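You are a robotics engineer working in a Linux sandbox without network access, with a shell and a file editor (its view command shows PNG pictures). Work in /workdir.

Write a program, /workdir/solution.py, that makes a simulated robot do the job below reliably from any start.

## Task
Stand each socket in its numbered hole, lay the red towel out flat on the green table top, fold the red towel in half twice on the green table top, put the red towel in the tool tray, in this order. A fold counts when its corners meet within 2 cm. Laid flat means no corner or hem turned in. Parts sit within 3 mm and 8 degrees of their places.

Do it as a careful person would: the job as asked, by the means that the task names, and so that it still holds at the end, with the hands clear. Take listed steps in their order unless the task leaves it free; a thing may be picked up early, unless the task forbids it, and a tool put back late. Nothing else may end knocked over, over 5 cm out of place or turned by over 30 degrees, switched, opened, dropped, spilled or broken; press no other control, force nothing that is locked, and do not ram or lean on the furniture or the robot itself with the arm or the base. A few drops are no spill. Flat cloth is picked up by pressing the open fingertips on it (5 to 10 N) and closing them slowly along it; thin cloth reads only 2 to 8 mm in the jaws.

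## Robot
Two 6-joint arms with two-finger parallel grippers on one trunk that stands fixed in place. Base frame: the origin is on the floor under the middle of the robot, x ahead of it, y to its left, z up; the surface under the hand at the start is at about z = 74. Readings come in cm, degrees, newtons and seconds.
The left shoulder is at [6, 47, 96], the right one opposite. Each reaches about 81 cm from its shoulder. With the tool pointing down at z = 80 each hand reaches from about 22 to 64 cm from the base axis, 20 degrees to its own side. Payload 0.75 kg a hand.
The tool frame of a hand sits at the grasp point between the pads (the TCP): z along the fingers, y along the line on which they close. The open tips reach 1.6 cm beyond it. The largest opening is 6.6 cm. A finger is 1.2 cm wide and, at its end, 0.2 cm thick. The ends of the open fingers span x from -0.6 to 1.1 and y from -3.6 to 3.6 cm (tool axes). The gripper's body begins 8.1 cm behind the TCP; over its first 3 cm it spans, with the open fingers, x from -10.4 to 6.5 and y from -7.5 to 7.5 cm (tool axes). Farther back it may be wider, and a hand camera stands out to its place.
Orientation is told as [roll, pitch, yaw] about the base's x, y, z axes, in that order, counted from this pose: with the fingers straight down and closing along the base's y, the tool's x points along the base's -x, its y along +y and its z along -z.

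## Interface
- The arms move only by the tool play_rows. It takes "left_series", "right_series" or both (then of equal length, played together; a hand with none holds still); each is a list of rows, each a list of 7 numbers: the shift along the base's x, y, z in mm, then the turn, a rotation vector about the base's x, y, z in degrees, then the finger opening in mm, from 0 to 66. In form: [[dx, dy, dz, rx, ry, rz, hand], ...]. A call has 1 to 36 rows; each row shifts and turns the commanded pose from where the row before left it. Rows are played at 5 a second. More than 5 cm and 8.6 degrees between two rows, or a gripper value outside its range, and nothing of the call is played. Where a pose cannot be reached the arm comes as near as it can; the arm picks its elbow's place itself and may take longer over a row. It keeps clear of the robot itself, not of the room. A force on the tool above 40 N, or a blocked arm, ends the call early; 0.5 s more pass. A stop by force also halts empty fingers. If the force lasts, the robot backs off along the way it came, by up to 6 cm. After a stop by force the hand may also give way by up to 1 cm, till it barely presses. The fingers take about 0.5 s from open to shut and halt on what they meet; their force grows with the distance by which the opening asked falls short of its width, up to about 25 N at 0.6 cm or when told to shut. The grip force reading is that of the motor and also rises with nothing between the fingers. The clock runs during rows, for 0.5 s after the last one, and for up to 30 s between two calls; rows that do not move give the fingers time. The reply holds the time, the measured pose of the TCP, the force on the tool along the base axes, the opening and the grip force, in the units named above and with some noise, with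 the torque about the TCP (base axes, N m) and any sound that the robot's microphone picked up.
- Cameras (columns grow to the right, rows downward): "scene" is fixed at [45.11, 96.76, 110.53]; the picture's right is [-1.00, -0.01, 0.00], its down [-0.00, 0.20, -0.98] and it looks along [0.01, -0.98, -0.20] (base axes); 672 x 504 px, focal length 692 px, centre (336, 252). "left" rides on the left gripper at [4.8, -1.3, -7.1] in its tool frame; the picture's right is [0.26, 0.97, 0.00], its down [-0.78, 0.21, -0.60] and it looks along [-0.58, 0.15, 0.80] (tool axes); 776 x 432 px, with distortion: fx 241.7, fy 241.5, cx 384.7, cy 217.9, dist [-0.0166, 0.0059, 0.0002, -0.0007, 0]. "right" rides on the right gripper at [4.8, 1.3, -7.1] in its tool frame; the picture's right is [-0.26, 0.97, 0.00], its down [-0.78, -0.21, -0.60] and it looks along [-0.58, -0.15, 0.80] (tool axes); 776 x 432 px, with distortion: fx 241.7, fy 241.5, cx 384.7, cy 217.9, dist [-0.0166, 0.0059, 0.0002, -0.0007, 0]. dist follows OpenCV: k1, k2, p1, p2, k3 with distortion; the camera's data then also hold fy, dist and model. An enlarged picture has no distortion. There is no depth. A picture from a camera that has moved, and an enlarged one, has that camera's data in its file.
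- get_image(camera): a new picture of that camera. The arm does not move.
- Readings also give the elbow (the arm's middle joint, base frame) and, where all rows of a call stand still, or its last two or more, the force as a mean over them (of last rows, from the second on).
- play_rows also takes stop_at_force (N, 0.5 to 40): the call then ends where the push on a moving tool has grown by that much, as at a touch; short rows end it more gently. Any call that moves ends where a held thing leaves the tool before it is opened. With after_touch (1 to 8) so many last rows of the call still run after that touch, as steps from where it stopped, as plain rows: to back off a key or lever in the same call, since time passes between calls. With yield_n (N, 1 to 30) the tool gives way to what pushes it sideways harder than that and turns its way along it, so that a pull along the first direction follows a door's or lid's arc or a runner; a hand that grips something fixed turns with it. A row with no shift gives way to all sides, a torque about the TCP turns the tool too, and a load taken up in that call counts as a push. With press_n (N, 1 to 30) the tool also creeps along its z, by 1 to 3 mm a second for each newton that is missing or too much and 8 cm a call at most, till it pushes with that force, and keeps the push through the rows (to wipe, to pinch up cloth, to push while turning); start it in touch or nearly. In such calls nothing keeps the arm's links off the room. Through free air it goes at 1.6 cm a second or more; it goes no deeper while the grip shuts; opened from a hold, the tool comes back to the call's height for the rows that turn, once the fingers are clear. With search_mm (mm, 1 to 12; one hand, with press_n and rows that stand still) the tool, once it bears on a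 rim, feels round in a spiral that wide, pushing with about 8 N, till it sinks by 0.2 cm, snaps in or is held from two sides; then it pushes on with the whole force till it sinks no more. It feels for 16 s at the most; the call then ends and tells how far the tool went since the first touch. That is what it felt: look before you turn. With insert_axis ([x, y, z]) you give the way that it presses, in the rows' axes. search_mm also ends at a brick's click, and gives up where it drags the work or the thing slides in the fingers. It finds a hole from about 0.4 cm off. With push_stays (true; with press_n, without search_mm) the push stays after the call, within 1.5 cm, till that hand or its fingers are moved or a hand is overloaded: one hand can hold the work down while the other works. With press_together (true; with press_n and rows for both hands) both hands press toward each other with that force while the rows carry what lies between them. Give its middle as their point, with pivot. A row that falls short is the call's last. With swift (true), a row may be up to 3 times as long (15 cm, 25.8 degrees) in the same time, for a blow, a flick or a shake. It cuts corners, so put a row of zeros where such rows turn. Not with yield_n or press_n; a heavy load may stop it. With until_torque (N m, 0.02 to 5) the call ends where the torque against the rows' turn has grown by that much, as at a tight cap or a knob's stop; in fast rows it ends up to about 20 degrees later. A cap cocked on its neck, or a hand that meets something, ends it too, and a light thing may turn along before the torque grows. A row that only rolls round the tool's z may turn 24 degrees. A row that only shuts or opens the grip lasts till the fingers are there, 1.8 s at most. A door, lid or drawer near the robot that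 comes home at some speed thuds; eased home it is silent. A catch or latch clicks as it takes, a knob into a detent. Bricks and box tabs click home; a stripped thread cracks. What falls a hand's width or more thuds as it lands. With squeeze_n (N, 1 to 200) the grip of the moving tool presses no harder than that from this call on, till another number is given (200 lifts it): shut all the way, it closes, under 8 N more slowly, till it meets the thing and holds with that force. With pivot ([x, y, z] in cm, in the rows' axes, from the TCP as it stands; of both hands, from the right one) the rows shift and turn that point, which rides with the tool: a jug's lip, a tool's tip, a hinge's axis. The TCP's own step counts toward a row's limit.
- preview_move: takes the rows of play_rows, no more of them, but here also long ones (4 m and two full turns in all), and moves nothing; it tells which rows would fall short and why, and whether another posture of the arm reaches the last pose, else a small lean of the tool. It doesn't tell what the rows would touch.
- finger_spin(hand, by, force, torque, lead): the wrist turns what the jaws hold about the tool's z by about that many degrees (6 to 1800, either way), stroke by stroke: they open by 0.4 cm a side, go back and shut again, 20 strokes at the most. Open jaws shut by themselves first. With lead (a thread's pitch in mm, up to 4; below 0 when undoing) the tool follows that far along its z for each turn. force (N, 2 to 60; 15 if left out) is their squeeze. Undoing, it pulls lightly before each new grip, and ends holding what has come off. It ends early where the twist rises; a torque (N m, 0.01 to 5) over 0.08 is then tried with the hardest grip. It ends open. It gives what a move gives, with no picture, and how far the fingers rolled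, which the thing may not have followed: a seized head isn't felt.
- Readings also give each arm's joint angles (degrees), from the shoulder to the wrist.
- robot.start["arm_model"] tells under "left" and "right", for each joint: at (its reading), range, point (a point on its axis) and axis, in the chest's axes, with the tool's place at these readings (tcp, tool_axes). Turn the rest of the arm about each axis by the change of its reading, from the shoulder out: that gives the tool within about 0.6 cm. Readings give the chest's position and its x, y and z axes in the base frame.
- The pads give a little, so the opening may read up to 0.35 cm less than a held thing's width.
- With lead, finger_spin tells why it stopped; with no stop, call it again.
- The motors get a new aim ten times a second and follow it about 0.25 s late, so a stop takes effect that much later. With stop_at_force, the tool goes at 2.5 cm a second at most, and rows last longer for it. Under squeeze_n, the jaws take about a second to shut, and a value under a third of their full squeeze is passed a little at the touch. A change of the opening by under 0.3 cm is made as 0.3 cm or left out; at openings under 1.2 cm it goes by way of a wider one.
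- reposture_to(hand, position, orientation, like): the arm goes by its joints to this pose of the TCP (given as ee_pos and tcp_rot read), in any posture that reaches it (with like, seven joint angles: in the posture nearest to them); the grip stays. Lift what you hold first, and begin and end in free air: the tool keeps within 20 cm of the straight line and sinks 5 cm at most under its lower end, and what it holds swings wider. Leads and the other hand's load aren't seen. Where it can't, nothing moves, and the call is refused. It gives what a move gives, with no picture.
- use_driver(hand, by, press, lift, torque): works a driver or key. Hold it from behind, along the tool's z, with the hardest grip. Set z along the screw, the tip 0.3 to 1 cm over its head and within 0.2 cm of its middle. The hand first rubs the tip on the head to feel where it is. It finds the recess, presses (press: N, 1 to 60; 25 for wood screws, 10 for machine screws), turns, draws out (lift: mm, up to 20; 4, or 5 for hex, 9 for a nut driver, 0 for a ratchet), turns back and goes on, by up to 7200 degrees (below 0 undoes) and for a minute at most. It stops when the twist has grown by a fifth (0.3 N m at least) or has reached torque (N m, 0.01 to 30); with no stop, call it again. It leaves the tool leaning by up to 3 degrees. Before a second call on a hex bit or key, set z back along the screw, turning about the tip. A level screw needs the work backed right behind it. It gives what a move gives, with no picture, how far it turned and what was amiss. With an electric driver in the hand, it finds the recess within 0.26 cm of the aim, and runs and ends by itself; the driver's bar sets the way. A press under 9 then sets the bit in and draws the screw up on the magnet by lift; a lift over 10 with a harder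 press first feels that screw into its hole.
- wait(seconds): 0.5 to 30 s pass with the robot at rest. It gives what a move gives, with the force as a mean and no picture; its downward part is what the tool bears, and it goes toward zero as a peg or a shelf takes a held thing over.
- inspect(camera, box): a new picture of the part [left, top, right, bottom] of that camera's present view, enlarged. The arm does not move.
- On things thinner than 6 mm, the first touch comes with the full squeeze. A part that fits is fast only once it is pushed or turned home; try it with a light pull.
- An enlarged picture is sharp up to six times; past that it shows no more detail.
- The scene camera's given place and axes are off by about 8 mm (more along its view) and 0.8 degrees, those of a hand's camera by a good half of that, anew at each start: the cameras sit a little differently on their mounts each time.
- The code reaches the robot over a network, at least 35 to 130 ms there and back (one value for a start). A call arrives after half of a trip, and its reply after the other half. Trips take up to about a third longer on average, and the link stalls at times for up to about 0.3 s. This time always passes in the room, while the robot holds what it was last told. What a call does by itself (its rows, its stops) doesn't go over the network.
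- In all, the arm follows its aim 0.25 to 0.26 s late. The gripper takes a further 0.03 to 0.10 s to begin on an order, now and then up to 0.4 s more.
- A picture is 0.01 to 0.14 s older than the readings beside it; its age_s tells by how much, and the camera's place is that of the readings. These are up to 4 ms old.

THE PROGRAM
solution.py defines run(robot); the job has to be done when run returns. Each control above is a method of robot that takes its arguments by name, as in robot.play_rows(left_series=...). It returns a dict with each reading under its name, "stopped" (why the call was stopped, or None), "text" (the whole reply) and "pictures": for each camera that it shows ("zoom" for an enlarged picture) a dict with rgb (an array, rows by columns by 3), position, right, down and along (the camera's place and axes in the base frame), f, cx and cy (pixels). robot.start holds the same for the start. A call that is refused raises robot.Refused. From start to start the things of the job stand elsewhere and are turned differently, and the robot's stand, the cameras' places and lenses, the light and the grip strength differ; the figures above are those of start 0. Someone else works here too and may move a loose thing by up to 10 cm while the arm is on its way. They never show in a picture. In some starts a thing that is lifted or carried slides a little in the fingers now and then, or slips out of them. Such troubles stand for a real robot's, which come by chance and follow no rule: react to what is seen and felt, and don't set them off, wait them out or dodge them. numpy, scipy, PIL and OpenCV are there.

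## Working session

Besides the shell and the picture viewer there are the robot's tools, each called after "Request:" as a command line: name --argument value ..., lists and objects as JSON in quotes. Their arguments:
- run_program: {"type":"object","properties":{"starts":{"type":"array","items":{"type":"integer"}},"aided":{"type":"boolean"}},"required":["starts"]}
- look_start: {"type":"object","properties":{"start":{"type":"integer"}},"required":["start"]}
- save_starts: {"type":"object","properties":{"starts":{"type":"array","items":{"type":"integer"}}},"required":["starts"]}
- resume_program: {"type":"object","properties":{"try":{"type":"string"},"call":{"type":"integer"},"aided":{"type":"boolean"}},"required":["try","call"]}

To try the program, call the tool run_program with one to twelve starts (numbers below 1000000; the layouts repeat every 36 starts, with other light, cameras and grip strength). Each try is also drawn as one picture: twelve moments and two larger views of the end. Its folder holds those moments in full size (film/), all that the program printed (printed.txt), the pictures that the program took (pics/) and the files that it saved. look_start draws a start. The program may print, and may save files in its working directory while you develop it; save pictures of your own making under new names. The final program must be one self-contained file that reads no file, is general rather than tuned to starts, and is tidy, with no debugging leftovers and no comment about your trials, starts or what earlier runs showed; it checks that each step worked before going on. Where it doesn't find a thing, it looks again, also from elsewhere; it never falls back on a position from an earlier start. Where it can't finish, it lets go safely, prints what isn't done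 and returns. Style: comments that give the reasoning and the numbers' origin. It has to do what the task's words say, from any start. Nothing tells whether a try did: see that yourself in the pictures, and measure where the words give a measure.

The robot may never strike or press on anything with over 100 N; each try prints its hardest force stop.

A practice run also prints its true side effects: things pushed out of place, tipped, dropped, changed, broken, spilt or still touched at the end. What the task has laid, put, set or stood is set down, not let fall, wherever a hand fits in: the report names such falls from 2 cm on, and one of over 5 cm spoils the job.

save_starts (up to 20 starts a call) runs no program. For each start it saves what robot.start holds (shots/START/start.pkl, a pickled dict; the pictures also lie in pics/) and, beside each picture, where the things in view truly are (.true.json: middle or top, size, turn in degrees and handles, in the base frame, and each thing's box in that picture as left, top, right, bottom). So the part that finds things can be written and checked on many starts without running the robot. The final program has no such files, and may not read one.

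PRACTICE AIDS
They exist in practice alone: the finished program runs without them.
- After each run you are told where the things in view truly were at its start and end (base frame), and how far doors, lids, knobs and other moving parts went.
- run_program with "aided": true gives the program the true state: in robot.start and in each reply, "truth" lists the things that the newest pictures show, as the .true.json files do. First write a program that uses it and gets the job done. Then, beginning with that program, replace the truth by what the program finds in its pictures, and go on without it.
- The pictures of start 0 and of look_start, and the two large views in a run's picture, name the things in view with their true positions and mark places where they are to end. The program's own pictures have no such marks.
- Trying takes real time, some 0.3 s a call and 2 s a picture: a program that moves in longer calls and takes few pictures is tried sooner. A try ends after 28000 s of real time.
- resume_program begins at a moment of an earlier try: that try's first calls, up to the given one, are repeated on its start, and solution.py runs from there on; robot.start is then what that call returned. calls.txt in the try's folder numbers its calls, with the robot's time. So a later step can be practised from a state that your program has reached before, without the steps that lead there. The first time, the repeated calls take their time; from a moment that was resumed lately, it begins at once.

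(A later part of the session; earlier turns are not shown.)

```bash
cd /workdir/dev; sed -n 1,400p p4_towel.py
```

```text
from p3_sockets import *  # dev


# ---------------------------------------------------------------------------- seeing the towel

CLOTH = TABLE + 0.15                # the top of one flat layer
FLAT = np.array([29.3, 39.3])       # depth and width of the flat towel's outline, measured in pictures
CLOTH_PLAN = Plan((20, -64), (90, 46), 0.15)


def cloth_and_bare(view):
    """Which cells of the plan a view shows red, and which it shows as table, tray or block."""
    free, (hue, saturation, value) = unhidden(view), view.colours()
    other = view.green() | ((hue > 24) & (saturation > 0.4) & (value > 0.15))
    return [(view.from_above(CLOTH_PLAN, CLOTH, np.float32(mask & free)) > 0.5) & view.sees(CLOTH_PLAN, TABLE, 1.6)
            for mask in (view.red(), other)]


def blurred(image, weight, cells):
    """An image's local mean over the cells that have weight."""
    weight = np.float32(weight)
    return cv2.GaussianBlur(image * weight, (0, 0), cells) / (cv2.GaussianBlur(weight, (0, 0), cells) + 1e-6)


def quadrilateral(line):
    """The corners where the four straight sides of a line meet, as [left, right][near, far]."""
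    corners = cv2.boxPoints(cv2.minAreaRect(line.astype(np.float32))).astype(float)
    for within in (3.0, 1.2, 0.8):
        sides = []
        for a, b in zip(corners, np.roll(corners, -1, 0)):
            along, off = own(np.r_[(a + b) / 2, bearing(b - a)], line).T
            points = line[(np.abs(off) < within) & (np.abs(along) < 0.42 * norm(b - a))]
            fit = cv2.fitLine(np.float32(points if len(points) > 8 else [a, b]), cv2.DIST_L1, 0, 0.01, 0.01).ravel()
            sides.append(np.r_[left_of(fit[:2]), -left_of(fit[:2]) @ fit[2:]])
        meets = np.cross(np.roll(sides, 1, 0), sides)
        corners = meets[:, :2] / (meets[:, 2:] + 1e-9)
    return np.array([side[np.argsort(side[:, 0])] for side in corners[np.argsort(-corners[:, 1])].reshape(2, 2, 2)])


class Tip:
    """A point of the outline that sticks out; oddness tells how unlike a free corner it looks."""

    def __init__(self, index, place, inward, oddness):
        self.index, self.place, self.inward, self.oddness = index, place, inward, oddness


class Outline:
    """The towel as it lies, from several views: it covers what no view shows bare."""

    STEP = 0.25     # between the points of the line

    def __init__(self, views, up_to=np.inf):
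        plan = CLOTH_PLAN
        red, bare = zip(*map(cloth_and_bare, views))
        cloth = np.any(red, 0) & ~np.any(bare, 0) & (plan.points[..., 0] < up_to)
        cloth = cv2.morphologyEx(np.uint8(cloth), cv2.MORPH_CLOSE, disc(2))
        contour = max(cv2.findContours(cloth, cv2.RETR_EXTERNAL, cv2.CHAIN_APPROX_NONE)[0], key=cv2.contourArea, default=None)
        self.area = 0 if contour is None else cv2.contourArea(contour) * plan.cell ** 2
        if self.area < 60:      # a third of the tightest heap
            raise Trouble("the towel was not found")
        self.mask = cv2.drawContours(np.zeros_like(cloth), [contour], -1, 1, -1)
        self.middle = plan.points[self.mask > 0].mean(0)
        line = ndimage.gaussian_filter1d(plan.place(contour[:, 0, ::-1]), 1.0, axis=0, mode="wrap")
        line = np.r_[line, line[:1]]
        length = np.r_[0, np.cumsum(norm(np.diff(line, axis=0)))]
        self.line = np.stack([np.interp(np.arange(0, length[-1], self.STEP), length, each) for each in line.T], -1)
        self.corners = quadrilateral(self.line)
        outward, leftward = self.corners[:, 1] - self.corners[:, 0], self.corners[0] - self.corners[1]
        self.depths, self.widths = norm(outward), norm(leftward)
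        self.outward, self.leftward = unit(outward.sum(0)), unit(leftward.sum(0))
        self.dent = norm(self.corners[:, :, None] - self.line).min(-1).max()
        self.ripple = self.shading(views, red)

    def shading(self, views, reds):
        """How much the brightness varies within a cm: by 1% on a flat layer, by 5 to 15% on folds."""
        inside, total, count = cv2.erode(self.mask, disc(3)) > 0, 0, 0
        for view, red in zip(views, reds):
            seen = inside & (cv2.erode(cv2.morphologyEx(np.uint8(red), cv2.MORPH_CLOSE, disc(6)), disc(2)) > 0)
            light = np.log(view.from_above(CLOTH_PLAN, CLOTH).astype(np.float32).sum(2) + 15)
            total, count = total + seen * np.abs(blurred(light, seen, 1.5) - blurred(light, seen, 5)), count + seen
        return blurred(np.float32(total / np.maximum(count, 1)), count > 0, 7)

    def roughness(self, points):
        """About 0 on flat cloth and 2 on a bunch."""
        return np.log(CLOTH_PLAN.sample(self.ripple, points).mean() / 0.015 + 0.2)

    def bends(self, span):
        """At each point of the outline, the inner angle between chords of this length, and the way in."""
        steps = int(span / self.STEP)
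        ahead, behind = (unit(np.roll(self.line, k, 0) - self.line) for k in (-steps, steps))
        angle = (bearing(behind.T) - bearing(ahead.T)) % (2 * np.pi)
        return angle / DEG, direction(bearing(ahead.T) + angle / 2).T

    def tips(self):
        """A free corner is square both close by and farther off, and lies flat."""
        (angle, inward), (wide, _) = self.bends(3.0), self.bends(6.0)
        return [Tip(i, self.line[i], inward[i], (min(abs(angle[i] - 95), 40) + min(abs(wide[i] - 92), 40)) / 40
                    + 0.3 * self.roughness(self.line[i] + np.outer(np.arange(1, 7), inward[i])))
                for i in np.flatnonzero((angle == ndimage.minimum_filter1d(angle, 17, mode="wrap")) & (angle < 150))]

    def promise(self, a, b):
        """How likely two tips are to be the ends of one hem, as log odds: the outline between them
        is then flat, has no kinks and is as long as a side. Fitted to some 3000 pairs of tips."""
        count = len(self.line)
        first, last = min((a.index, b.index), (b.index, a.index), key=lambda ends: (ends[1] - ends[0]) % count)
        arc = (first + np.arange((last - first) % count + 1)) % count
        length, chord = norm(np.diff(self.line[np.r_[arc[::8], last]], axis=0)).sum(), norm(a.place - b.place)
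        kinks = self.bends(3.0)[0][arc[10:-10]] - 180
        odds = (4.5 - a.oddness - b.oddness - 1.2 * self.roughness(self.line[arc]) - 0.4 * min(np.abs(FLAT - 0.8 - length).min(), 5)
                - 0.03 * min(np.abs(kinks).max(), 60) - 0.05 * max(kinks.max() - 40, 0) - 1.5 * max(chord - 41, 0))
        # Only a long hem leaves the towel lying crosswise, where there is room for all of it.
        return odds + np.interp(self.area, [800, 1000], [0, 2]) * (chord > 34)

    def measures(self, depth, width, dent):
        """Whether the outline is a full rectangle, with its sides along x and along y within these limits."""
        return self.dent < dent and all(low < size < high for sizes, (low, high) in
                                        ((self.depths, depth), (self.widths, width)) for size in sizes)

    def is_flat(self):
        """A corner turned in by 2 cm leaves a dent of 1.4, and a turned hem is wider than 1.2."""
        return self.area > 0.97 * FLAT.prod() and self.measures((28.1, 31), (38.1, 41), 1.4)

    def is_strip(self, slack=0.0):
        """Layers that miss each other by 2 cm make the outline 1 cm deeper across the fold, or 2 wider along it."""
        return self.measures((12.5 - slack, 15.7 + slack), (37.5 - 2 * slack, 41), 1.6 + slack)

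    def is_quarter(self, slack=0.0):
        long, short = (17.0 - slack, 21.0 + slack), (12.5 - slack, 16.2 + slack)
        return self.measures(long, short, 1.8 + slack) or self.measures(short, long, 1.8 + slack)

    def side(self, facing):
        """The middle and the outward normal of the side that faces most nearly this way."""
        sides = [(self.corners[:, 1], self.outward), (self.corners[:, 0], -self.outward),
                 (self.corners[0], self.leftward), (self.corners[1], -self.leftward)]
        ends, normal = max(sides, key=lambda side: side[1] @ facing)
        return ends.mean(0), normal

    def has_moved(self, view):
        """Whether a later view shows bare table well inside the outline."""
        return (cloth_and_bare(view)[1] & (cv2.erode(self.mask, disc(6)) > 0)).sum() * CLOTH_PLAN.cell ** 2 > 6


# ---------------------------------------------------------------------------- grips on cloth

MIDDLE = 1.0                # y on which the towel is worked, clear of the tray and the block
HAND_GAP = 3.5              # the robot itself stops hands that are within 1.3 by hand_gap()
# How wide the jaws start: at a corner as wide as they can, which holds best. The cloth bends
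# in steps of about 2.1, so for a fold they start just wide enough for a ridge of one step a side.
CORNER_PINCH, FOLD_PINCH, EDGE_PINCH = 6.3, 5.0, 4.0
HOLDS = 0.1                 # one layer reads 0.17 in the jaws, and none reads 0
FIRM = 15.0                 # N; the full squeeze reads 20 to 33


def tipped(tip, axes):
    """The pose that has the fingertips at tip."""
    return tip - TIP * axes[:, 2], axes


def shifted(pose, shift):
    return pose[0] + shift, pose[1]


def reaching(arm, tip, heading, tilt):
    """A pose in free air with the fingertips at tip. The hand has this heading and tilt, and then
    leans away from the shoulder, or swings toward the arm's own line, as little as it must."""
    tip = np.array(tip, float)
    radial = arm.radial(tip)
    out, poses = at_height(left_of(direction(radial)), 0), []
    for lean, swing in sorted(itertools.product(np.arange(-30, 71, 2.5) * DEG, np.arange(0, 61, 15) * DEG),
                              key=lambda turns: abs(turns[0]) + 1.5 * turns[1]):
        poses.append(tipped(tip, turn(-lean * out) @ hand_axes(heading + swing * np.sign(wrap(radial - heading)), tilt)))
        if arm.margin(poses[-1]) > 3 * DEG:
            return poses[-1]
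    return max(poses, key=arm.margin)


def reaching_look(arm, place, roll):
    """A pose for looking down from a place, leaning out as little as it must."""
    poses = [looking(arm, place, tilt, roll) for tilt in range(-5, 65, 5)]
    return next((pose for pose in poses if arm.margin(pose) > 8 * DEG), poses[-1])


class Grip:
    """A pinch with level jaws, the fingertips width apart either side of place. gather is the way that
    the hand goes as the jaws close: at a corner, the finger toward the towel's bulk then stands still."""

    def __init__(self, arm, place, heading, tilt, width, gather, cost=0.0):
        self.arm, self.place, self.heading, self.tilt = arm, place, heading, tilt
        self.width, self.gather, self.cost = width, gather, cost

    def pose(self, height, gathered=0.0):
        return tipped(at_height(self.place + gathered * self.gather, TABLE + height), hand_axes(self.heading, self.tilt))

    def margin(self):
        return min(self.arm.margin(self.pose(*at)) for at in ((-1.8, 0), (-1.8, 1), (4, 1)))

    def holding_at(self, place, height, spin=0.0):
        return reaching(self.arm, at_height(place, TABLE + height), self.heading + spin, self.tilt)

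    def turned(self, spin):
        return Grip(self.arm, self.place, self.heading + spin, self.tilt, self.width, about_z(spin)[:2, :2] @ self.gather)

    def undoing(self, place):
        """The grip that undoes this one at a place. It starts a little toward the bulk, which lays
        the corner outward, and is tilted, or else swung, as little as the reach needs."""
        radial, grips = self.arm.radial(place), []
        for share, tilt in itertools.product(np.linspace(1, 0, 9), sorted(np.arange(0, 36, 5) * DEG, key=lambda t: abs(t - self.tilt))):
            heading = radial + share * wrap(self.heading - radial)
            grips.append(Grip(self.arm, place + 0.6 * self.gather, heading, tilt, self.width, -1.9 * self.gather))
            if grips[-1].margin() > 0:
                return grips[-1]
        return max(grips, key=Grip.margin)


class Hands:
    """Pinching, carrying and laying cloth, with one hand or both."""

    def __init__(self, rig, tray, block):
        self.rig, self.tray, self.block = rig, tray, block

    # ------------------------------------------------------------ choosing grips

    def unobstructed(self, grip):
        """Whether a grip keeps off the table's edge, the wall, the tray's rim and the block with its sockets."""
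        place, axes = grip.pose(0)
        tips = np.array([[0, side * grip.width / 2, TIP] for side in (-1, 1)] * 10)
        points = place + np.linspace(tips, HAND_CORNERS, 6).reshape(-1, 3) @ axes.T
        near = ((np.abs(beyond(self.tray, TRAY_SIZE, points)) < 1.5) & (points[:, 2] < TRAY_RIM + 1)
                | (beyond(self.block, BLOCK_SIZE, points) < 1.5) & (points[:, 2] < BLOCK_TOP + SOCKET_HEIGHT))
        return points[:2, 0].min() > self.rig.front + 0.5 and self.rig.wall_gap((place, axes)) > 1 and not near.any()

    def grips_at(self, arm, place, across, width, gathers=False, cost=0.0, least_tilt=0.0):
        """The grips that an arm can take at a place, closing along the angle across; the best come first."""
        found = []
        for side in (-1, 1):
            swing = wrap(across + side * np.pi / 2 - arm.radial(place))
            for tilt in np.arange(least_tilt, 36 * DEG, 5 * DEG) if abs(swing) < 120 * DEG else ():
                grip = Grip(arm, place, arm.radial(place) + swing, tilt, width, gathers * width / 2 * direction(across),
                            cost + 0.5 * tilt + 0.2 * abs(swing))
                if grip.margin() > 0 and self.unobstructed(grip):
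                    found.append(grip)
                    break
        return sorted(found, key=lambda grip: grip.cost)

    def corner_grips(self, arm, tip, least_tilt=0.0):
        """Grips with the outer finger just inside a corner, best closing along its diagonal: a ridge
        along a hem would tuck the whole hem in."""
        found = []
        for off in np.arange(-45, 46, 15) * DEG:
            across = bearing(tip.inward) + off
            place = tip.place + 1.7 * tip.inward + CORNER_PINCH / 2 * direction(across)
            found += self.grips_at(arm, place, across, CORNER_PINCH, True, 2 * abs(off), least_tilt)
        return sorted(found, key=lambda grip: grip.cost)

    def pair(self, choices, end):
        """The best two grips that the hands can take together, carry side by side and undo at x = end,
        keeping apart. choices(arm, least_tilt) gives a hand's grips; tilting parts the hands' backs."""
        rig = self.rig
        pairs = [two for tilt in (0, 20 * DEG, 30 * DEG) for two in itertools.product(*[choices(arm, tilt) for arm in rig.arms])]
        for a, b in sorted(pairs, key=lambda two: two[0].cost + two[1].cost):
            line = a.place + a.gather - b.place - b.gather
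            spin, half = wrap(np.pi / 2 - bearing(line)), max(norm(line) - 1, 16) / 2
            side_by_side = [(grip.turned(spin), MIDDLE + grip.arm.side * half) for grip in (a, b)]

            def key_poses():
                yield [grip.pose(0, 1) for grip in (a, b)]
                yield from zip(*[grip.arm.by_joints(grip.pose(6)) for grip in (a, b)])
                for x, height in ((rig.front - 3, 20), (45, 20), (65, 25), (end, 3)):
                    yield [grip.holding_at((x, y), height) for grip, y in side_by_side]
                yield [grip.undoing(np.array([end, y])).pose(0) for grip, y in side_by_side]

            if (all(-150 * DEG < grip.arm.side * grip.heading < 70 * DEG for grip, _ in side_by_side)
                    and all(rig.hand_gap(*two) > HAND_GAP for two in key_poses())):
                return [a, b]
        return None

    # ------------------------------------------------------------ taking hold and letting go

    def holding(self, grips):
        return all(grip.arm.opening > HOLDS for grip in grips)

    def hover(self, grips, outline):
        """Bring the open hands over their grips; True if the towel still lies as it did."""
        rig, arms = self.rig, [grip.arm for grip in grips]
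        ways = {arm: arm.by_joints(looking(arm, (36, 32 * arm.side, 100))) for arm in rig.arms}
        ways.update({grip.arm: grip.arm.by_joints(grip.holding_at(grip.place, 9)) for grip in grips})
        rig.move(ways, speed=20, openings={grip.arm: grip.width for grip in grips}, rest=1)
        there = all(norm(grip.arm.tip()[:2] - grip.place) < 2.5 for grip in grips)
        moved = any(outline.has_moved(rig.look(arm)) for arm in arms)
        if moved or not there: note('HOVER', there, moved)  # dev
        return there and not moved

    def press_down(self, grips, force):
        """Press the fingertips on the table; gives how far each hand is held back. The shoulder is a
        spring, of 19000 / reach^2 N for each cm. It alone is aimed lower, so the jaws stay level."""
        depths = {grip.arm: force * norm(grip.place - grip.arm.shoulder[:2]) ** 2 / 19000 for grip in grips}
        self.rig.move({grip.arm: [grip.arm.dipped(grip.pose(0.2 + 0.8 * np.sin(grip.tilt)), depths[grip.arm])] for grip in grips},
                      speed=3, rest=1)
        return depths

    def ease_off(self, depths, height):
        """Take the pressure off, and rise by height."""
        self.rig.move({arm: [shifted(arm.dipped(arm.pose(), -depth), height * UP)] for arm, depth in depths.items()}, speed=5)

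    def slide_jaws(self, grips, openings):
        """Take the jaws through openings, while the hands go their gathering way in step with them."""
        shares = np.abs(np.subtract(openings, grips[0].arm.asked)) / grips[0].width
        self.rig.play({grip.arm: grip.arm.rows([shifted(grip.arm.pose(), at_height(share * grip.gather, 0)) for share in shares])
                       for grip in grips}, {grip.arm: openings for grip in grips})

    def pinch(self, grips, force):
        """Press the open fingertips on the cloth and close them along it; True if all hold."""
        rig = self.rig
        rig.move({grip.arm: [grip.pose(3)] for grip in grips}, speed=8)
        rig.move({grip.arm: [grip.pose(1.2)] for grip in grips}, speed=5)
        depths = self.press_down(grips, force)
        for grip in grips:  # dev
            grip.log = dict(arm=grip.arm.name, call=CLOCK[1], tilt=round(grip.tilt / DEG), short=depths[grip.arm], off=grip.arm.tip() - at_height(grip.place, TABLE), heading=grip.heading, place=grip.place, before=tw(None), press=force, gather=grip.gather)  # dev
        self.slide_jaws(grips, [*np.linspace(grips[0].width, 1.4, 7)[1:], 0.0, 0.0])
        for grip in grips: grip.log.update(shut=grip.arm.opening, shuttip=grip.arm.tip(), shutc=tw(None))  # dev
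        self.ease_off(depths, 0.3)
        for grip in grips: grip.log.update(tries=[(grip.arm.opening, grip.arm.squeeze)], eased=grip.arm.tip())  # dev
        # Jaws that the table's friction has halted keep a weak squeeze until they are told to shut anew.
        for slack in (0.1, 0.4, 0.4):
            weak = [grip.arm for grip in grips if grip.arm.squeeze < FIRM and self.holding([grip])]
            if weak:
                rig.jaws({arm: [max(arm.opening + slack, 0.35), 0.0, 0.0] for arm in weak})
                for grip in grips: grip.arm in weak and grip.log['tries'].append((grip.arm.opening, grip.arm.squeeze))  # dev
        for grip in grips: grip.log.update(lifted=grip.arm.opening, corners=tw(None))  # dev
        note('pinch', *[(g.log['arm'], int(g.heading / DEG), g.log['tilt'], g.log['shut'], g.log['lifted'], g.arm.squeeze) for g in grips], force, *[g.log['tries'] for g in grips]); tw('pinched')  # dev
        for grip in grips: keep('grip' + grip.arm.name, grip.log)  # dev
        return self.holding(grips)

    def unpinch(self, grips):
        """Undo the pinches: press on the table and open the jaws along it, which draws each ridge flat."""
        grips = [grip.undoing(grip.arm.tip()[:2]) for grip in grips]
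        self.rig.move({grip.arm: [grip.pose(0.8)] for grip in grips}, speed=5)
        depths = self.press_down(grips, 4.0)
        tw('pressed')  # dev
        self.slide_jaws(grips, [*np.linspace(1.0, grips[0].width, 6), grips[0].width])
        tw('opened')  # dev
        self.ease_off(depths, 4)
        self.lift_off(grips)

    def let_go(self, grips):
        """Open the jaws where they are: a fold's ridge is to stay."""
        self.rig.jaws({grip.arm: [2.0, 4.0] for grip in grips})
        self.rig.move({grip.arm: [shifted(grip.arm.pose(), 4 * UP)] for grip in grips}, speed=5)
        self.lift_off(grips)

    def lift_off(self, grips):
        tw('left')  # dev
        self.rig.move({grip.arm: [grip.holding_at(grip.arm.tip(), 12)] for grip in grips}, speed=15)

    def give_up(self, grips):
        """Lower whatever the hands still hold to the table, well inside its edge, and let go."""
        rig, held = self.rig, [grip for grip in grips if self.holding([grip])]
        low = max(grip.arm.tip()[2] for grip in grips) < TABLE + 8
        if len(held) == 1 and not low:
            return self.trail(held[0])
        if held and not low:
            self.carry(held, [[grip.holding_at((np.clip(grip.arm.tip()[0], rig.front + 14, 54), grip.arm.tip()[1]), height)
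                               for height in (8, 2.5)] for grip in held], speed=10)
        if held:
            self.unpinch(held)
        self.lift_off(grips)

    # ------------------------------------------------------------ carrying and laying

    def carry(self, grips, ways, **options):
        """Take the grips along their ways ([pose, ...] for each); True if the towel came along."""
        return self.rig.move({grip.arm: way for grip, way in zip(grips, ways)}, **options) and self.holding(grips)

    def lay(self, grips, ends, toward, stops):
        """Take the grips through stops, each a way short of their ends and a height."""
        def through(stops, **options):
            return self.carry(grips, [[grip.holding_at(end - short * toward, height) for short, height in stops]
                                      for grip, end in zip(grips, ends)], **options)

        # The hands' lean changes along the way, so it is worked out anew for every 5 cm.
        way = np.concatenate([np.linspace(a, b, 2 + int(norm(np.subtract(b, a)) / 5))[1:] for a, b in zip(stops, stops[1:-1])])
        held = through(stops[:1], speed=12, rest=3)
        tw('hanging')  # dev
        held = held and through(way, speed=9) and through(stops[-1:], speed=4)
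        tw('down')  # dev
        return held

    def drag_over_edge(self, grips, ends, hanging, height):
        """Let the cloth hang down past the table's near edge and drag it up over that edge: its hem
        never has to land on end, and what still hangs keeps the rest taut."""
        run = np.mean(ends, 0)[0] - self.rig.front + 3.5
        return self.lay(grips, ends, np.array([1, 0]),
                        [(run, hanging + 2.5), (run, hanging - 5), (run - 5, hanging - 6), (2, height + 1.2), (0, height)])

    def touch_down(self, grips, ends, toward, hanging, run, height):
        """Land the hem at a flat angle, so that it trails, and lay the rest behind the hands. Where the
        run is shorter than the cloth, a step back half way takes up the rest in a soft pleat."""
        pleat = max(hanging + 4 - run, 0) / 2
        half = (run - 7 - pleat) / 2
        return self.lay(grips, ends, toward,
```

```bash
cd /workdir/dev; sed -n 400,760p p4_towel.py; cat e20.py; cat e16.py
```

```text
        return self.lay(grips, ends, toward,
                        [(run, hanging + 2), (run - 7, hanging - 2.5), (half, (hanging + pleat) / 2),
                         (half + pleat, (hanging - pleat) / 2), (2, height + 1.2), (0, height)])

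    def trail(self, grip):
        """Let the towel hang from one hand and draw it out across the table, so that its corners part."""
        arm, other = grip.arm, next(arm for arm in self.rig.arms if arm is not grip.arm)
        note('TRAIL', arm.name)  # dev
        self.rig.go(other, *other.by_joints(looking(other, (36, 38 * other.side, 104))), speed=20, opening=FULL_OPEN)
        grip = grip.turned(wrap(-0.25 * np.pi * arm.side - grip.heading))
        self.carry([grip], [[grip.holding_at(arm.tip(), 30)]], speed=14)
        if self.lay([grip], [np.array([43, MIDDLE + 22 * arm.side])], np.array([0, arm.side]), [(30, 32), (2, 4), (0, 2.5)]):
            self.unpinch([grip])
        else:
            self.let_go([grip])

    def stretch(self, grips):
        """Part the hands until the cloth between them holds them back, then slacken it; gives their distance.
        Free arms keep step within 0.2; a lag of 0.8 is about 3 N."""
        rig, lag, width = self.rig, 0, 0

        def part(by):
            before = norm(rig.left.tip() - rig.right.tip())
            rig.move({arm: [shifted(arm.pose(), [0, arm.side * by / 2, 0])] for arm in rig.arms}, speed=4, rest=1)
            return before, norm(rig.left.tip() - rig.right.tip())

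        while lag < 0.8 and width < 46 and self.holding(grips):
            before, width = part(2.0)
            lag = max(lag + 1.9 - (width - before), 0)
        return part(-lag - 1.0)[1]


# ---------------------------------------------------------------------------- the towel

class Towel(Hands):
    """Lays the towel flat, folds it twice and puts it in the tray."""

    def __init__(self, rig, tray, block):
        super().__init__(rig, tray, block)
        self.outline = None
        self.missed = np.zeros((0, 2))      # tips at which a pinch has failed since the towel last moved
        self.drags = 0                      # one-handed drags in a row
        self.turned = 0.0                   # by how much the spreadings have turned the towel
        self.uses = np.zeros(4)             # how much each hem has been held of late
        self.taut = False                   # whether the last spreading ended with a drag over the table's edge

    def look(self, near=MIDDLE):
        """See the towel from four places, which between them leave nothing hidden by the fingers.
        If it is not where it was expected (y = near), look again where it is, or to both sides."""
        rig, sides = self.rig, [-22, 20, MIDDLE]
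        for _ in range(5):
            views = []
            for x, y, roll in ((43, 16, 30), (38, 15, -30)):
                poses = {arm: reaching_look(arm, (x, near + arm.side * y, 105), arm.side * roll) for arm in rig.arms}
                for arm in rig.arms:
                    rig.unwind(arm, poses[arm])
                rig.move({arm: arm.by_joints(poses[arm]) for arm in rig.arms}, speed=20, rest=2,
                         openings=dict.fromkeys(rig.arms, FULL_OPEN))
                views += [rig.look(arm) for arm in rig.arms]
            try:
                self.outline = Outline(views)
            except Trouble:
                if not sides:
                    raise
                near = sides.pop(0)
                continue
            o = self.outline; keep('outline', (o.line, 4)); note('OUTLINE area', int(o.area), 'middle', o.middle, o.depths, o.widths, o.dent, 0 if o.is_flat() else 1 if o.is_strip() else 2 if o.is_quarter() else None); tw('seen')  # dev
            if abs(np.clip(self.outline.middle[1], -22, 20) - near) < 13:
                return
            near = np.clip(self.outline.middle[1], -22, 20)

    # ------------------------------------------------------------ laying out

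    def hem(self, a, b):
        """Which of the towel's four hems two tips would be the ends of, told by the way they face."""
        across = left_of(a.place - b.place)
        return round((bearing(across * np.sign(across @ (a.inward + b.inward))) - self.turned) / (np.pi / 2)) % 4

    def promise(self, a, b):
        """A hem's promise, less for tips that were missed, and for a hem that has been held of late:
        what one way of laying has left turned in, only another way brings out."""
        misses = sum((norm(self.missed - tip.place) < 4).sum() for tip in (a, b))
        return self.outline.promise(a, b) - 0.8 * misses - 2.5 * self.uses[self.hem(a, b)]

    def far_end(self, hanging):
        """The x at which hands that lay outward end: the hem then lies on the table, if they reach so far."""
        return min(self.rig.front + 3 + hanging, 59)

    def spreading_grips(self, a, b):
        """Grips for two tips, and whether the towel is then laid outward: it keeps the same side up,
        as turning it over would turn the held hem back."""
        for left, right in sorted([(a, b), (b, a)], key=lambda two: two[1].place[1] - two[0].place[1]):
            outward = (left.inward + right.inward) @ left_of(left.place - right.place) > 0
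            grips = unit(left.place - right.place)[1] > -0.4 and self.pair(
                lambda arm, tilt: self.corner_grips(arm, left if arm is self.rig.left else right, tilt),
                self.far_end(28) if outward else self.rig.front + 9)
            if grips:
                return grips, outward
        return None

    def spread(self, grips, outward, hem):
        """Lift the towel by two pinches, stretch it between them and lay it down."""
        rig = self.rig
        line, centre = (rig.left.tip() - rig.right.tip())[:2], (rig.left.tip() + rig.right.tip())[:2] / 2
        spin, width = wrap(np.pi / 2 - bearing(line)), max(norm(line) - 1.0, 16)

        def rising(grip, share):
            half = (norm(line) + share * (width - norm(line))) / 2 * direction(bearing(line) + share * spin)
            place = centre + share * ((42 if outward else 50, MIDDLE) - centre) + grip.arm.side * half
            return grip.holding_at(place, 4 + 22 * np.sqrt(share), share * spin)

        note('spread', outward, int(spin / DEG), *[int((g.heading + spin) / DEG) for g in grips])  # dev
        if not self.carry(grips, [[rising(grip, share) for share in (0, 0.1, 0.4, 0.7, 1)] for grip in grips], speed=12):
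            return self.give_up(grips)
        grips = [grip.turned(spin) for grip in grips]
        width = self.stretch(grips)
        inset = 1.2 + 2 * np.mean([np.abs(grip.gather) for grip in grips], axis=0)
        long_hem = width + 2 * inset[1] > FLAT.mean()
        note('eased', width, width + 2 * inset[1], rig.left.opening, rig.right.opening); tw('taut')  # dev
        hanging = FLAT[0 if long_hem else 1] - inset[0]
        end = self.far_end(hanging) if outward else rig.front + 4 + inset[0]
        ends = [np.array([end, MIDDLE + grip.arm.side * width / 2]) for grip in grips]
        if not self.holding(grips):
            laid = False
        elif outward and long_hem:
            laid = self.drag_over_edge(grips, ends, hanging, 2.5)
        else:
            laid = self.touch_down(grips, ends, np.array([1 if outward else -1, 0]), hanging,
                                   end - rig.front if outward else 70 - 0.4 * max(hanging - 26, 0) - end, 2.5)
        if not laid:
            return self.give_up(grips)
        self.uses = 0.6 * self.uses + np.eye(4)[hem]
        self.turned, self.taut = np.pi * outward - hem * np.pi / 2, outward and long_hem
        self.unpinch(grips)

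    def drag(self, grip, shift):
        """Drag the towel over the table by one pinch."""
        out = grip.place + shift - grip.arm.shoulder[:2]
        end = grip.arm.shoulder[:2] + unit(out) * min(norm(out), 63)
        end = np.maximum(end, [self.rig.front + 8, -24])
        note('DRAG', grip.arm.name, grip.place, end, label(grip.place - 1.5 * grip.gather))  # dev
        self.carry([grip], [[grip.holding_at(grip.arm.tip(), 4), grip.holding_at(end, 4), grip.holding_at(end, 2.5)]], speed=12)
        self.give_up([grip])

    def take(self, grips, tips):
        """Pinch at these tips; True if all hold. A miss is undone and remembered."""
        if self.hover(grips, self.outline):
            if self.pinch(grips, 6.0):
                self.missed, self.taut = np.zeros((0, 2)), False
                return True
            tips = [tip for tip, grip in zip(tips, grips) if not self.holding([grip])]
            self.unpinch(grips)
        self.missed = np.r_[self.missed, [tip.place for tip in tips]]
        return False

    def open_further(self):
        """One step toward a flat towel. Hung up by the two ends of any hem, it falls open. If the
        best hems are out of reach, they are dragged nearer; with no hem at all, it is trailed."""
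        outline, tips = self.outline, self.outline.tips()
        pairs = sorted(((self.promise(a, b), a, b) for a, b in itertools.combinations(tips, 2) if norm(a.place - b.place) > 16),
                       key=lambda pair: -pair[0])
        shift = (45, MIDDLE) - np.mean([outline.middle, *[(a.place + b.place) / 2 for _, a, b in pairs[:1]]], axis=0)
        may_drag = norm(shift) > 5 and self.drags < 2
        for promise, a, b in pairs:
            if may_drag and promise < pairs[0][0] - 1.2:
                break
            chosen = self.spreading_grips(a, b)
            if chosen:
                note('CHOSEN', promise, *[x for t in (a, b) for x in (t.place, t.oddness, label(t.place))], 'best', pairs[0][0], 'hem', self.hem(a, b), self.uses)  # dev
                self.drags = 0
                if self.take(chosen[0], sorted((a, b), key=lambda tip: norm(tip.place - chosen[0][0].place))):
                    self.spread(*chosen, self.hem(a, b))
                return
        # A drag pulls the foremost tip, as cloth cannot be pushed; a trail takes the likeliest corner.
        lead = unit(shift) / 6 * may_drag
        for tip in sorted(tips, key=lambda tip: tip.oddness - tip.place @ lead + (norm(self.missed - tip.place) < 4).sum()):
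            grips = sorted((grip for arm in self.rig.arms for grip in self.corner_grips(arm, tip)),
                           key=lambda grip: grip.cost + max(norm(grip.place + shift - grip.arm.shoulder[:2]) - 63, 0) / 5)[:1]
            if grips:
                self.drags = self.drags + 1 if may_drag else 0
                if self.take(grips, [tip]):
                    self.uses = np.zeros(4)
                    self.drag(grips[0], shift) if may_drag else self.trail(grips[0])
                return
        raise Trouble("the towel lies out of reach")

    # ------------------------------------------------------------ folding

    # A towel that is lifted by a ridge along its middle line falls in half by itself, and both halves
    # hang equally long. Nothing has to be aimed at a corner, and no corner is creased.

    def fold_lengthwise(self):
        """The first fold: each hand pinches one end of the long middle line."""
        rig, outline = self.rig, self.outline
        hanging = (FLAT[0] - FOLD_PINCH) / 2
        end = rig.front + 5 + hanging
        grips = self.pair(lambda arm, tilt: self.grips_at(
            arm, outline.corners[int(arm is rig.right)].mean(0) - arm.side * 1.8 * outline.leftward,
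            bearing(outline.outward), FOLD_PINCH, least_tilt=tilt), end)
        note('FOLD1', bool(grips))  # dev
        if not grips:
            return self.open_further()
        if not self.hover(grips, outline):
            return None
        if not self.pinch(grips, 7.0):
            return self.unpinch(grips)
        for arm in rig.arms: rig.look(arm)  # dev
        width = norm(rig.left.tip() - rig.right.tip())
        lifted = self.carry(grips, [[grip.holding_at(grip.arm.tip(), hanging + 3)] for grip in grips], speed=8, rest=1)
        tw('up')  # dev
        grips = [grip.turned(-bearing(outline.outward)) for grip in grips]
        if lifted and self.drag_over_edge(grips, [np.array([end, -3 + grip.arm.side * width / 2]) for grip in grips], hanging, 2.2):
            return self.let_go(grips)
        return self.give_up(grips)

    def fold_crosswise(self, least):
        """The second fold: one hand pinches both layers in the middle of the strip, and goes on if
        the jaws read at least so much."""
        rig, outline = self.rig, self.outline
        hanging = (FLAT[1] - FOLD_PINCH) / 2
        grips = self.grips_at(rig.right, outline.corners.mean((0, 1)), bearing(outline.leftward), FOLD_PINCH)[:1]
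        note('FOLD2', least, bool(grips))  # dev
        if not grips:
            return self.open_further()
        if not self.hover(grips, outline):
            return None
        rig.look(rig.left)  # dev
        self.pinch(grips, 8.0)
        for arm in rig.arms: rig.look(arm)  # dev
        if rig.right.opening < least:
            return self.unpinch(grips)
        grip = grips[0]
        grip.tilt = 0
        lifted = self.carry(grips, [[grip.holding_at(grip.arm.tip(), hanging + 4)]], speed=8, rest=2)
        tw('up'); rig.look(rig.left); rig.robot.get_image(camera='scene')  # dev
        grips = [grip.turned(np.pi / 2 - grip.heading)]
        if lifted and self.drag_over_edge(grips, [np.array([rig.front + 5 + hanging, -16])], hanging, 1.5):
            return self.let_go(grips)
        return self.give_up(grips)

    # ------------------------------------------------------------ into the tray

    def stow(self, facing):
        """Bite the twice folded towel at its second fold, which faces this way, and lay it lengthwise in
        the tray; gives the way that the fold faces then. The outer finger, on the table, pushes all
        four layers up against the inner one."""
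        rig, hanging = self.rig, FLAT[1] / 2 - 2
        edge, normal = self.outline.side(facing)
        grips = self.grips_at(rig.right, edge - 1.0 * normal, bearing(-normal), EDGE_PINCH, True)[:1]
        note('STOW', self.mode, bool(grips), self.tray)  # dev
        if not grips:
            raise Trouble("the folded towel lies out of reach")
        if not self.hover(grips, self.outline):
            return facing
        if not self.pinch(grips, 4.0):
            self.unpinch(grips)
            return facing
        grip, place = grips[0], grips[0].arm.tip()[:2]
        grip.tilt = 0
        toward = direction(self.tray[2]) * np.sign(direction(self.tray[2]) @ (1, -1))
        end = np.maximum(self.tray[:2] + hanging / 2 * toward, [0, rig.wall + 8.5])
        spin = wrap(bearing(toward) - bearing(normal))
        if self.mode == 1 and toward[1] < -0.5:  # dev
            way = [grip.holding_at(place, 3.5), grip.holding_at(place + [1, -5], 4.5, 0.4 * spin), grip.holding_at(end - 26 * toward, 5.5, 0.8 * spin), grip.holding_at(end - 20 * toward, 5.5, spin), grip.holding_at(end - 3 * toward, 5, spin), grip.holding_at(end, 2, spin)]  # dev
            self.carry(grips, [way], speed=7); tw('down'); self.let_go([grip.turned(spin)])  # dev
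            return toward  # dev
        # The hand rises along the towel, so that it peels off the table and does not slide.
        way = [grip.holding_at(place - back * normal, height) for back, height in ((0, 4), (3, 10), (8, hanging + 5))]
        if self.carry(grips, [way], speed=8, rest=2):
            tw('up')  # dev
            grips = [grip.turned(spin)]
            if self.touch_down(grips, [end], toward, hanging, hanging + 9, 2.0):
                self.let_go(grips)
                return toward
        self.give_up(grips)
        return facing

    def look_at_tray(self):
        """Find the tray anew; gives the towel's outline if it is in sight there."""
        views = tray_views(self.rig, self.tray)
        tray = find_tray(views)
        if tray is None:
            raise Trouble("the tray was not found")
        self.tray = tray
        try:
            return Outline(views)
        except Trouble:
            return None

    # ------------------------------------------------------------ the whole job

    def lay_flat(self):
        """Open the towel until it lies flat. A drag over the table's edge leaves it the smoothest, so
        one is added if the towel came flat in another way."""
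        flats = 0
        while self.rounds_left():
            flats += self.outline.is_flat()
            if self.outline.is_flat() and (self.taut or flats > 2):
                return
            self.open_further()
            self.look()

    def rounds_left(self):
        self.rounds += 1
        if CLOCK[0] > self.limit: raise Trouble('time')  # dev
        if self.rounds > 45:
            raise Trouble("the towel does not come to lie as it should")
        return True

    def fold_twice(self):
        """Fold the flat towel twice; True if both folds have come out right."""
        while self.outline.is_flat() and self.rounds_left():
            self.fold_lengthwise()
            self.look()
            meet('fold1')  # dev
        slack = 0.0
        if not self.outline.is_strip() and self.outline.is_strip(1.0): note('BAD STRIP, going on'); slack = 1.0  # dev
        for least in (0.7, 0.7, 0.7, 0.28, 0.28, 0.28):
            if not self.outline.is_strip(slack):
                break
            self.fold_crosswise(least)
            self.look(-8)
            meet('fold2')  # dev
            slack = 1.0
        if not self.outline.is_quarter() and self.outline.is_quarter(2.0): note('BAD QUARTER, going on'); return True  # dev
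        return self.outline.is_quarter()

    def put_away(self):
        """Put the folded towel in the tray; True if it lies there, still folded."""
        facing = np.array([1, 0])
        self.look_at_tray()
        while self.rounds_left():
            facing = self.stow(facing)
            seen = self.look_at_tray()
            meet('stow')  # dev
            if seen: note('OUTLINE area', int(seen.area), 'middle', seen.middle, seen.depths, seen.widths, seen.dent, 'beyond', beyond(self.tray, TRAY_SIZE, seen.line).max(), 2 if seen.is_quarter() else None)  # dev
            if seen and beyond(self.tray, TRAY_SIZE, seen.line).max() < 0.5:
                self.outline = seen
                return seen.is_quarter(1.0)
            self.look(-22)
            if not self.outline.is_quarter(1.0):
                return False

    def run(self):
        self.rounds = 0
        self.look(-14)
        while True:
            self.lay_flat()
            note('FLAT')  # dev
            if self.fold_twice():
                if self.put_away():
                    return
                return note('GAVE UP after stow')  # dev
from p4_towel import *  # dev
from hooks import *  # dev

class Bite(Grip):
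    roll = 0.0
    def pose(self, height, gathered=0.0):
        inward = at_height(unit(self.gather), 0)
        axes = turn(self.roll * np.cross(inward, UP)) @ hand_axes(self.heading, self.tilt)
        return tipped(at_height(self.place + gathered * self.gather, TABLE + height + np.sin(self.roll) * self.width / 2), axes)

class T(Towel):
    def shot(self, left=True):
        self.rig.robot.get_image(camera='scene')
        if left: self.rig.look(self.rig.left)

    def slide_jaws(self, grips, openings):
        shares = np.abs(np.subtract(openings, grips[0].arm.asked)) / grips[0].width
        self.rig.play({grip.arm: grip.arm.rows([shifted(grip.arm.pose(), share * at_height(grip.gather, -np.sin(grip.roll) * grip.width / 2)) for share in shares])
                       for grip in grips}, {grip.arm: openings for grip in grips})

    def arc(self, inner, outer, force, roll):
        rig, outline, arm = self.rig, self.outline, self.rig.right
        edge, normal = outline.side(np.array([0, -1]))
        other, forward = outline.side(np.array([0, 1]))
        width = inner + outer
        g = self.grips_at(arm, edge - (inner - width / 2) * normal, bearing(-normal), width, True)[0]
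        grip = Bite(arm, g.place, g.heading, g.tilt, g.width, g.gather); grip.roll = roll * DEG
        grips = [grip]
        note('ARC', inner, outer, roll, edge, other, grip.pose(0)[1][:, 1])
        self.hover(grips, outline)
        self.pinch(grips, force)
        rig.look(arm)
        rig.go(rig.left, *rig.left.by_joints(looking(rig.left, (30, 22, 92), 5, -25)), speed=20)
        start = arm.tip()[:2] + [0, -8]
        self.carry(grips, [[grip.holding_at(arm.tip(), 2.0), grip.holding_at(start, 2.0)]], speed=6)
        self.shot(False)
        c = tw('dragged'); other = other + [0, c[:, 1].max() + 0.1 - other[1] - 0.3]
        end = other - inner * forward
        r = norm(end - start) / 2
        way = [grip.holding_at(start + s * (end - start), h) for s, h in ((0.02, 2.5), (0.25, 0.55 * r), (0.5, 0.85 * r))]
        self.carry(grips, [way], speed=8)
        tw('up'); self.shot()
        way = [grip.holding_at(start + s * (end - start), h) for s, h in ((0.75, 0.55 * r), (0.97, 3.2), (1, 2.0))]
        self.carry(grips, [way], speed=7, rest=1)
        note('tip', arm.tip(), end); tw('down'); self.shot(); rig.look(arm)
        rig.jaws({arm: [2.0, 4.0, 6.5, 6.5]})
        tw('opened'); self.shot(False); rig.look(arm)
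        rig.go(arm, shifted(arm.pose(), 4 * UP), speed=5)
        self.lift_off(grips)
        self.shot()

def job(robot):
    rig = resumed(robot)
    t = T(rig, np.array([38.6, -46.9, 1.62]), np.array([75, -45, 0, 76.6, 0, 0]))
    t.look()
    t.arc(4.0, 0.8, 4.0, 7)
    t.look(0)
    meet('fold2')

run = harness(job)
from p4_towel import *  # dev
from hooks import *  # dev

def job(robot):
    keep('start', robot.start)
    rng = np.random.default_rng(int(robot.start['pictures']['scene']['rgb'].sum()))
    rig = Rig(robot)
    s = Sockets(rig, survey(rig))
    s.run()
    note('SOCKETS DONE astray', s.home - s.block[:2])
    t = Towel(rig, s.tray, s.block)
    t.mode, t.limit = int(rng.integers(2)), CLOCK[0] + 560
    t.run()

run = harness(job)
```

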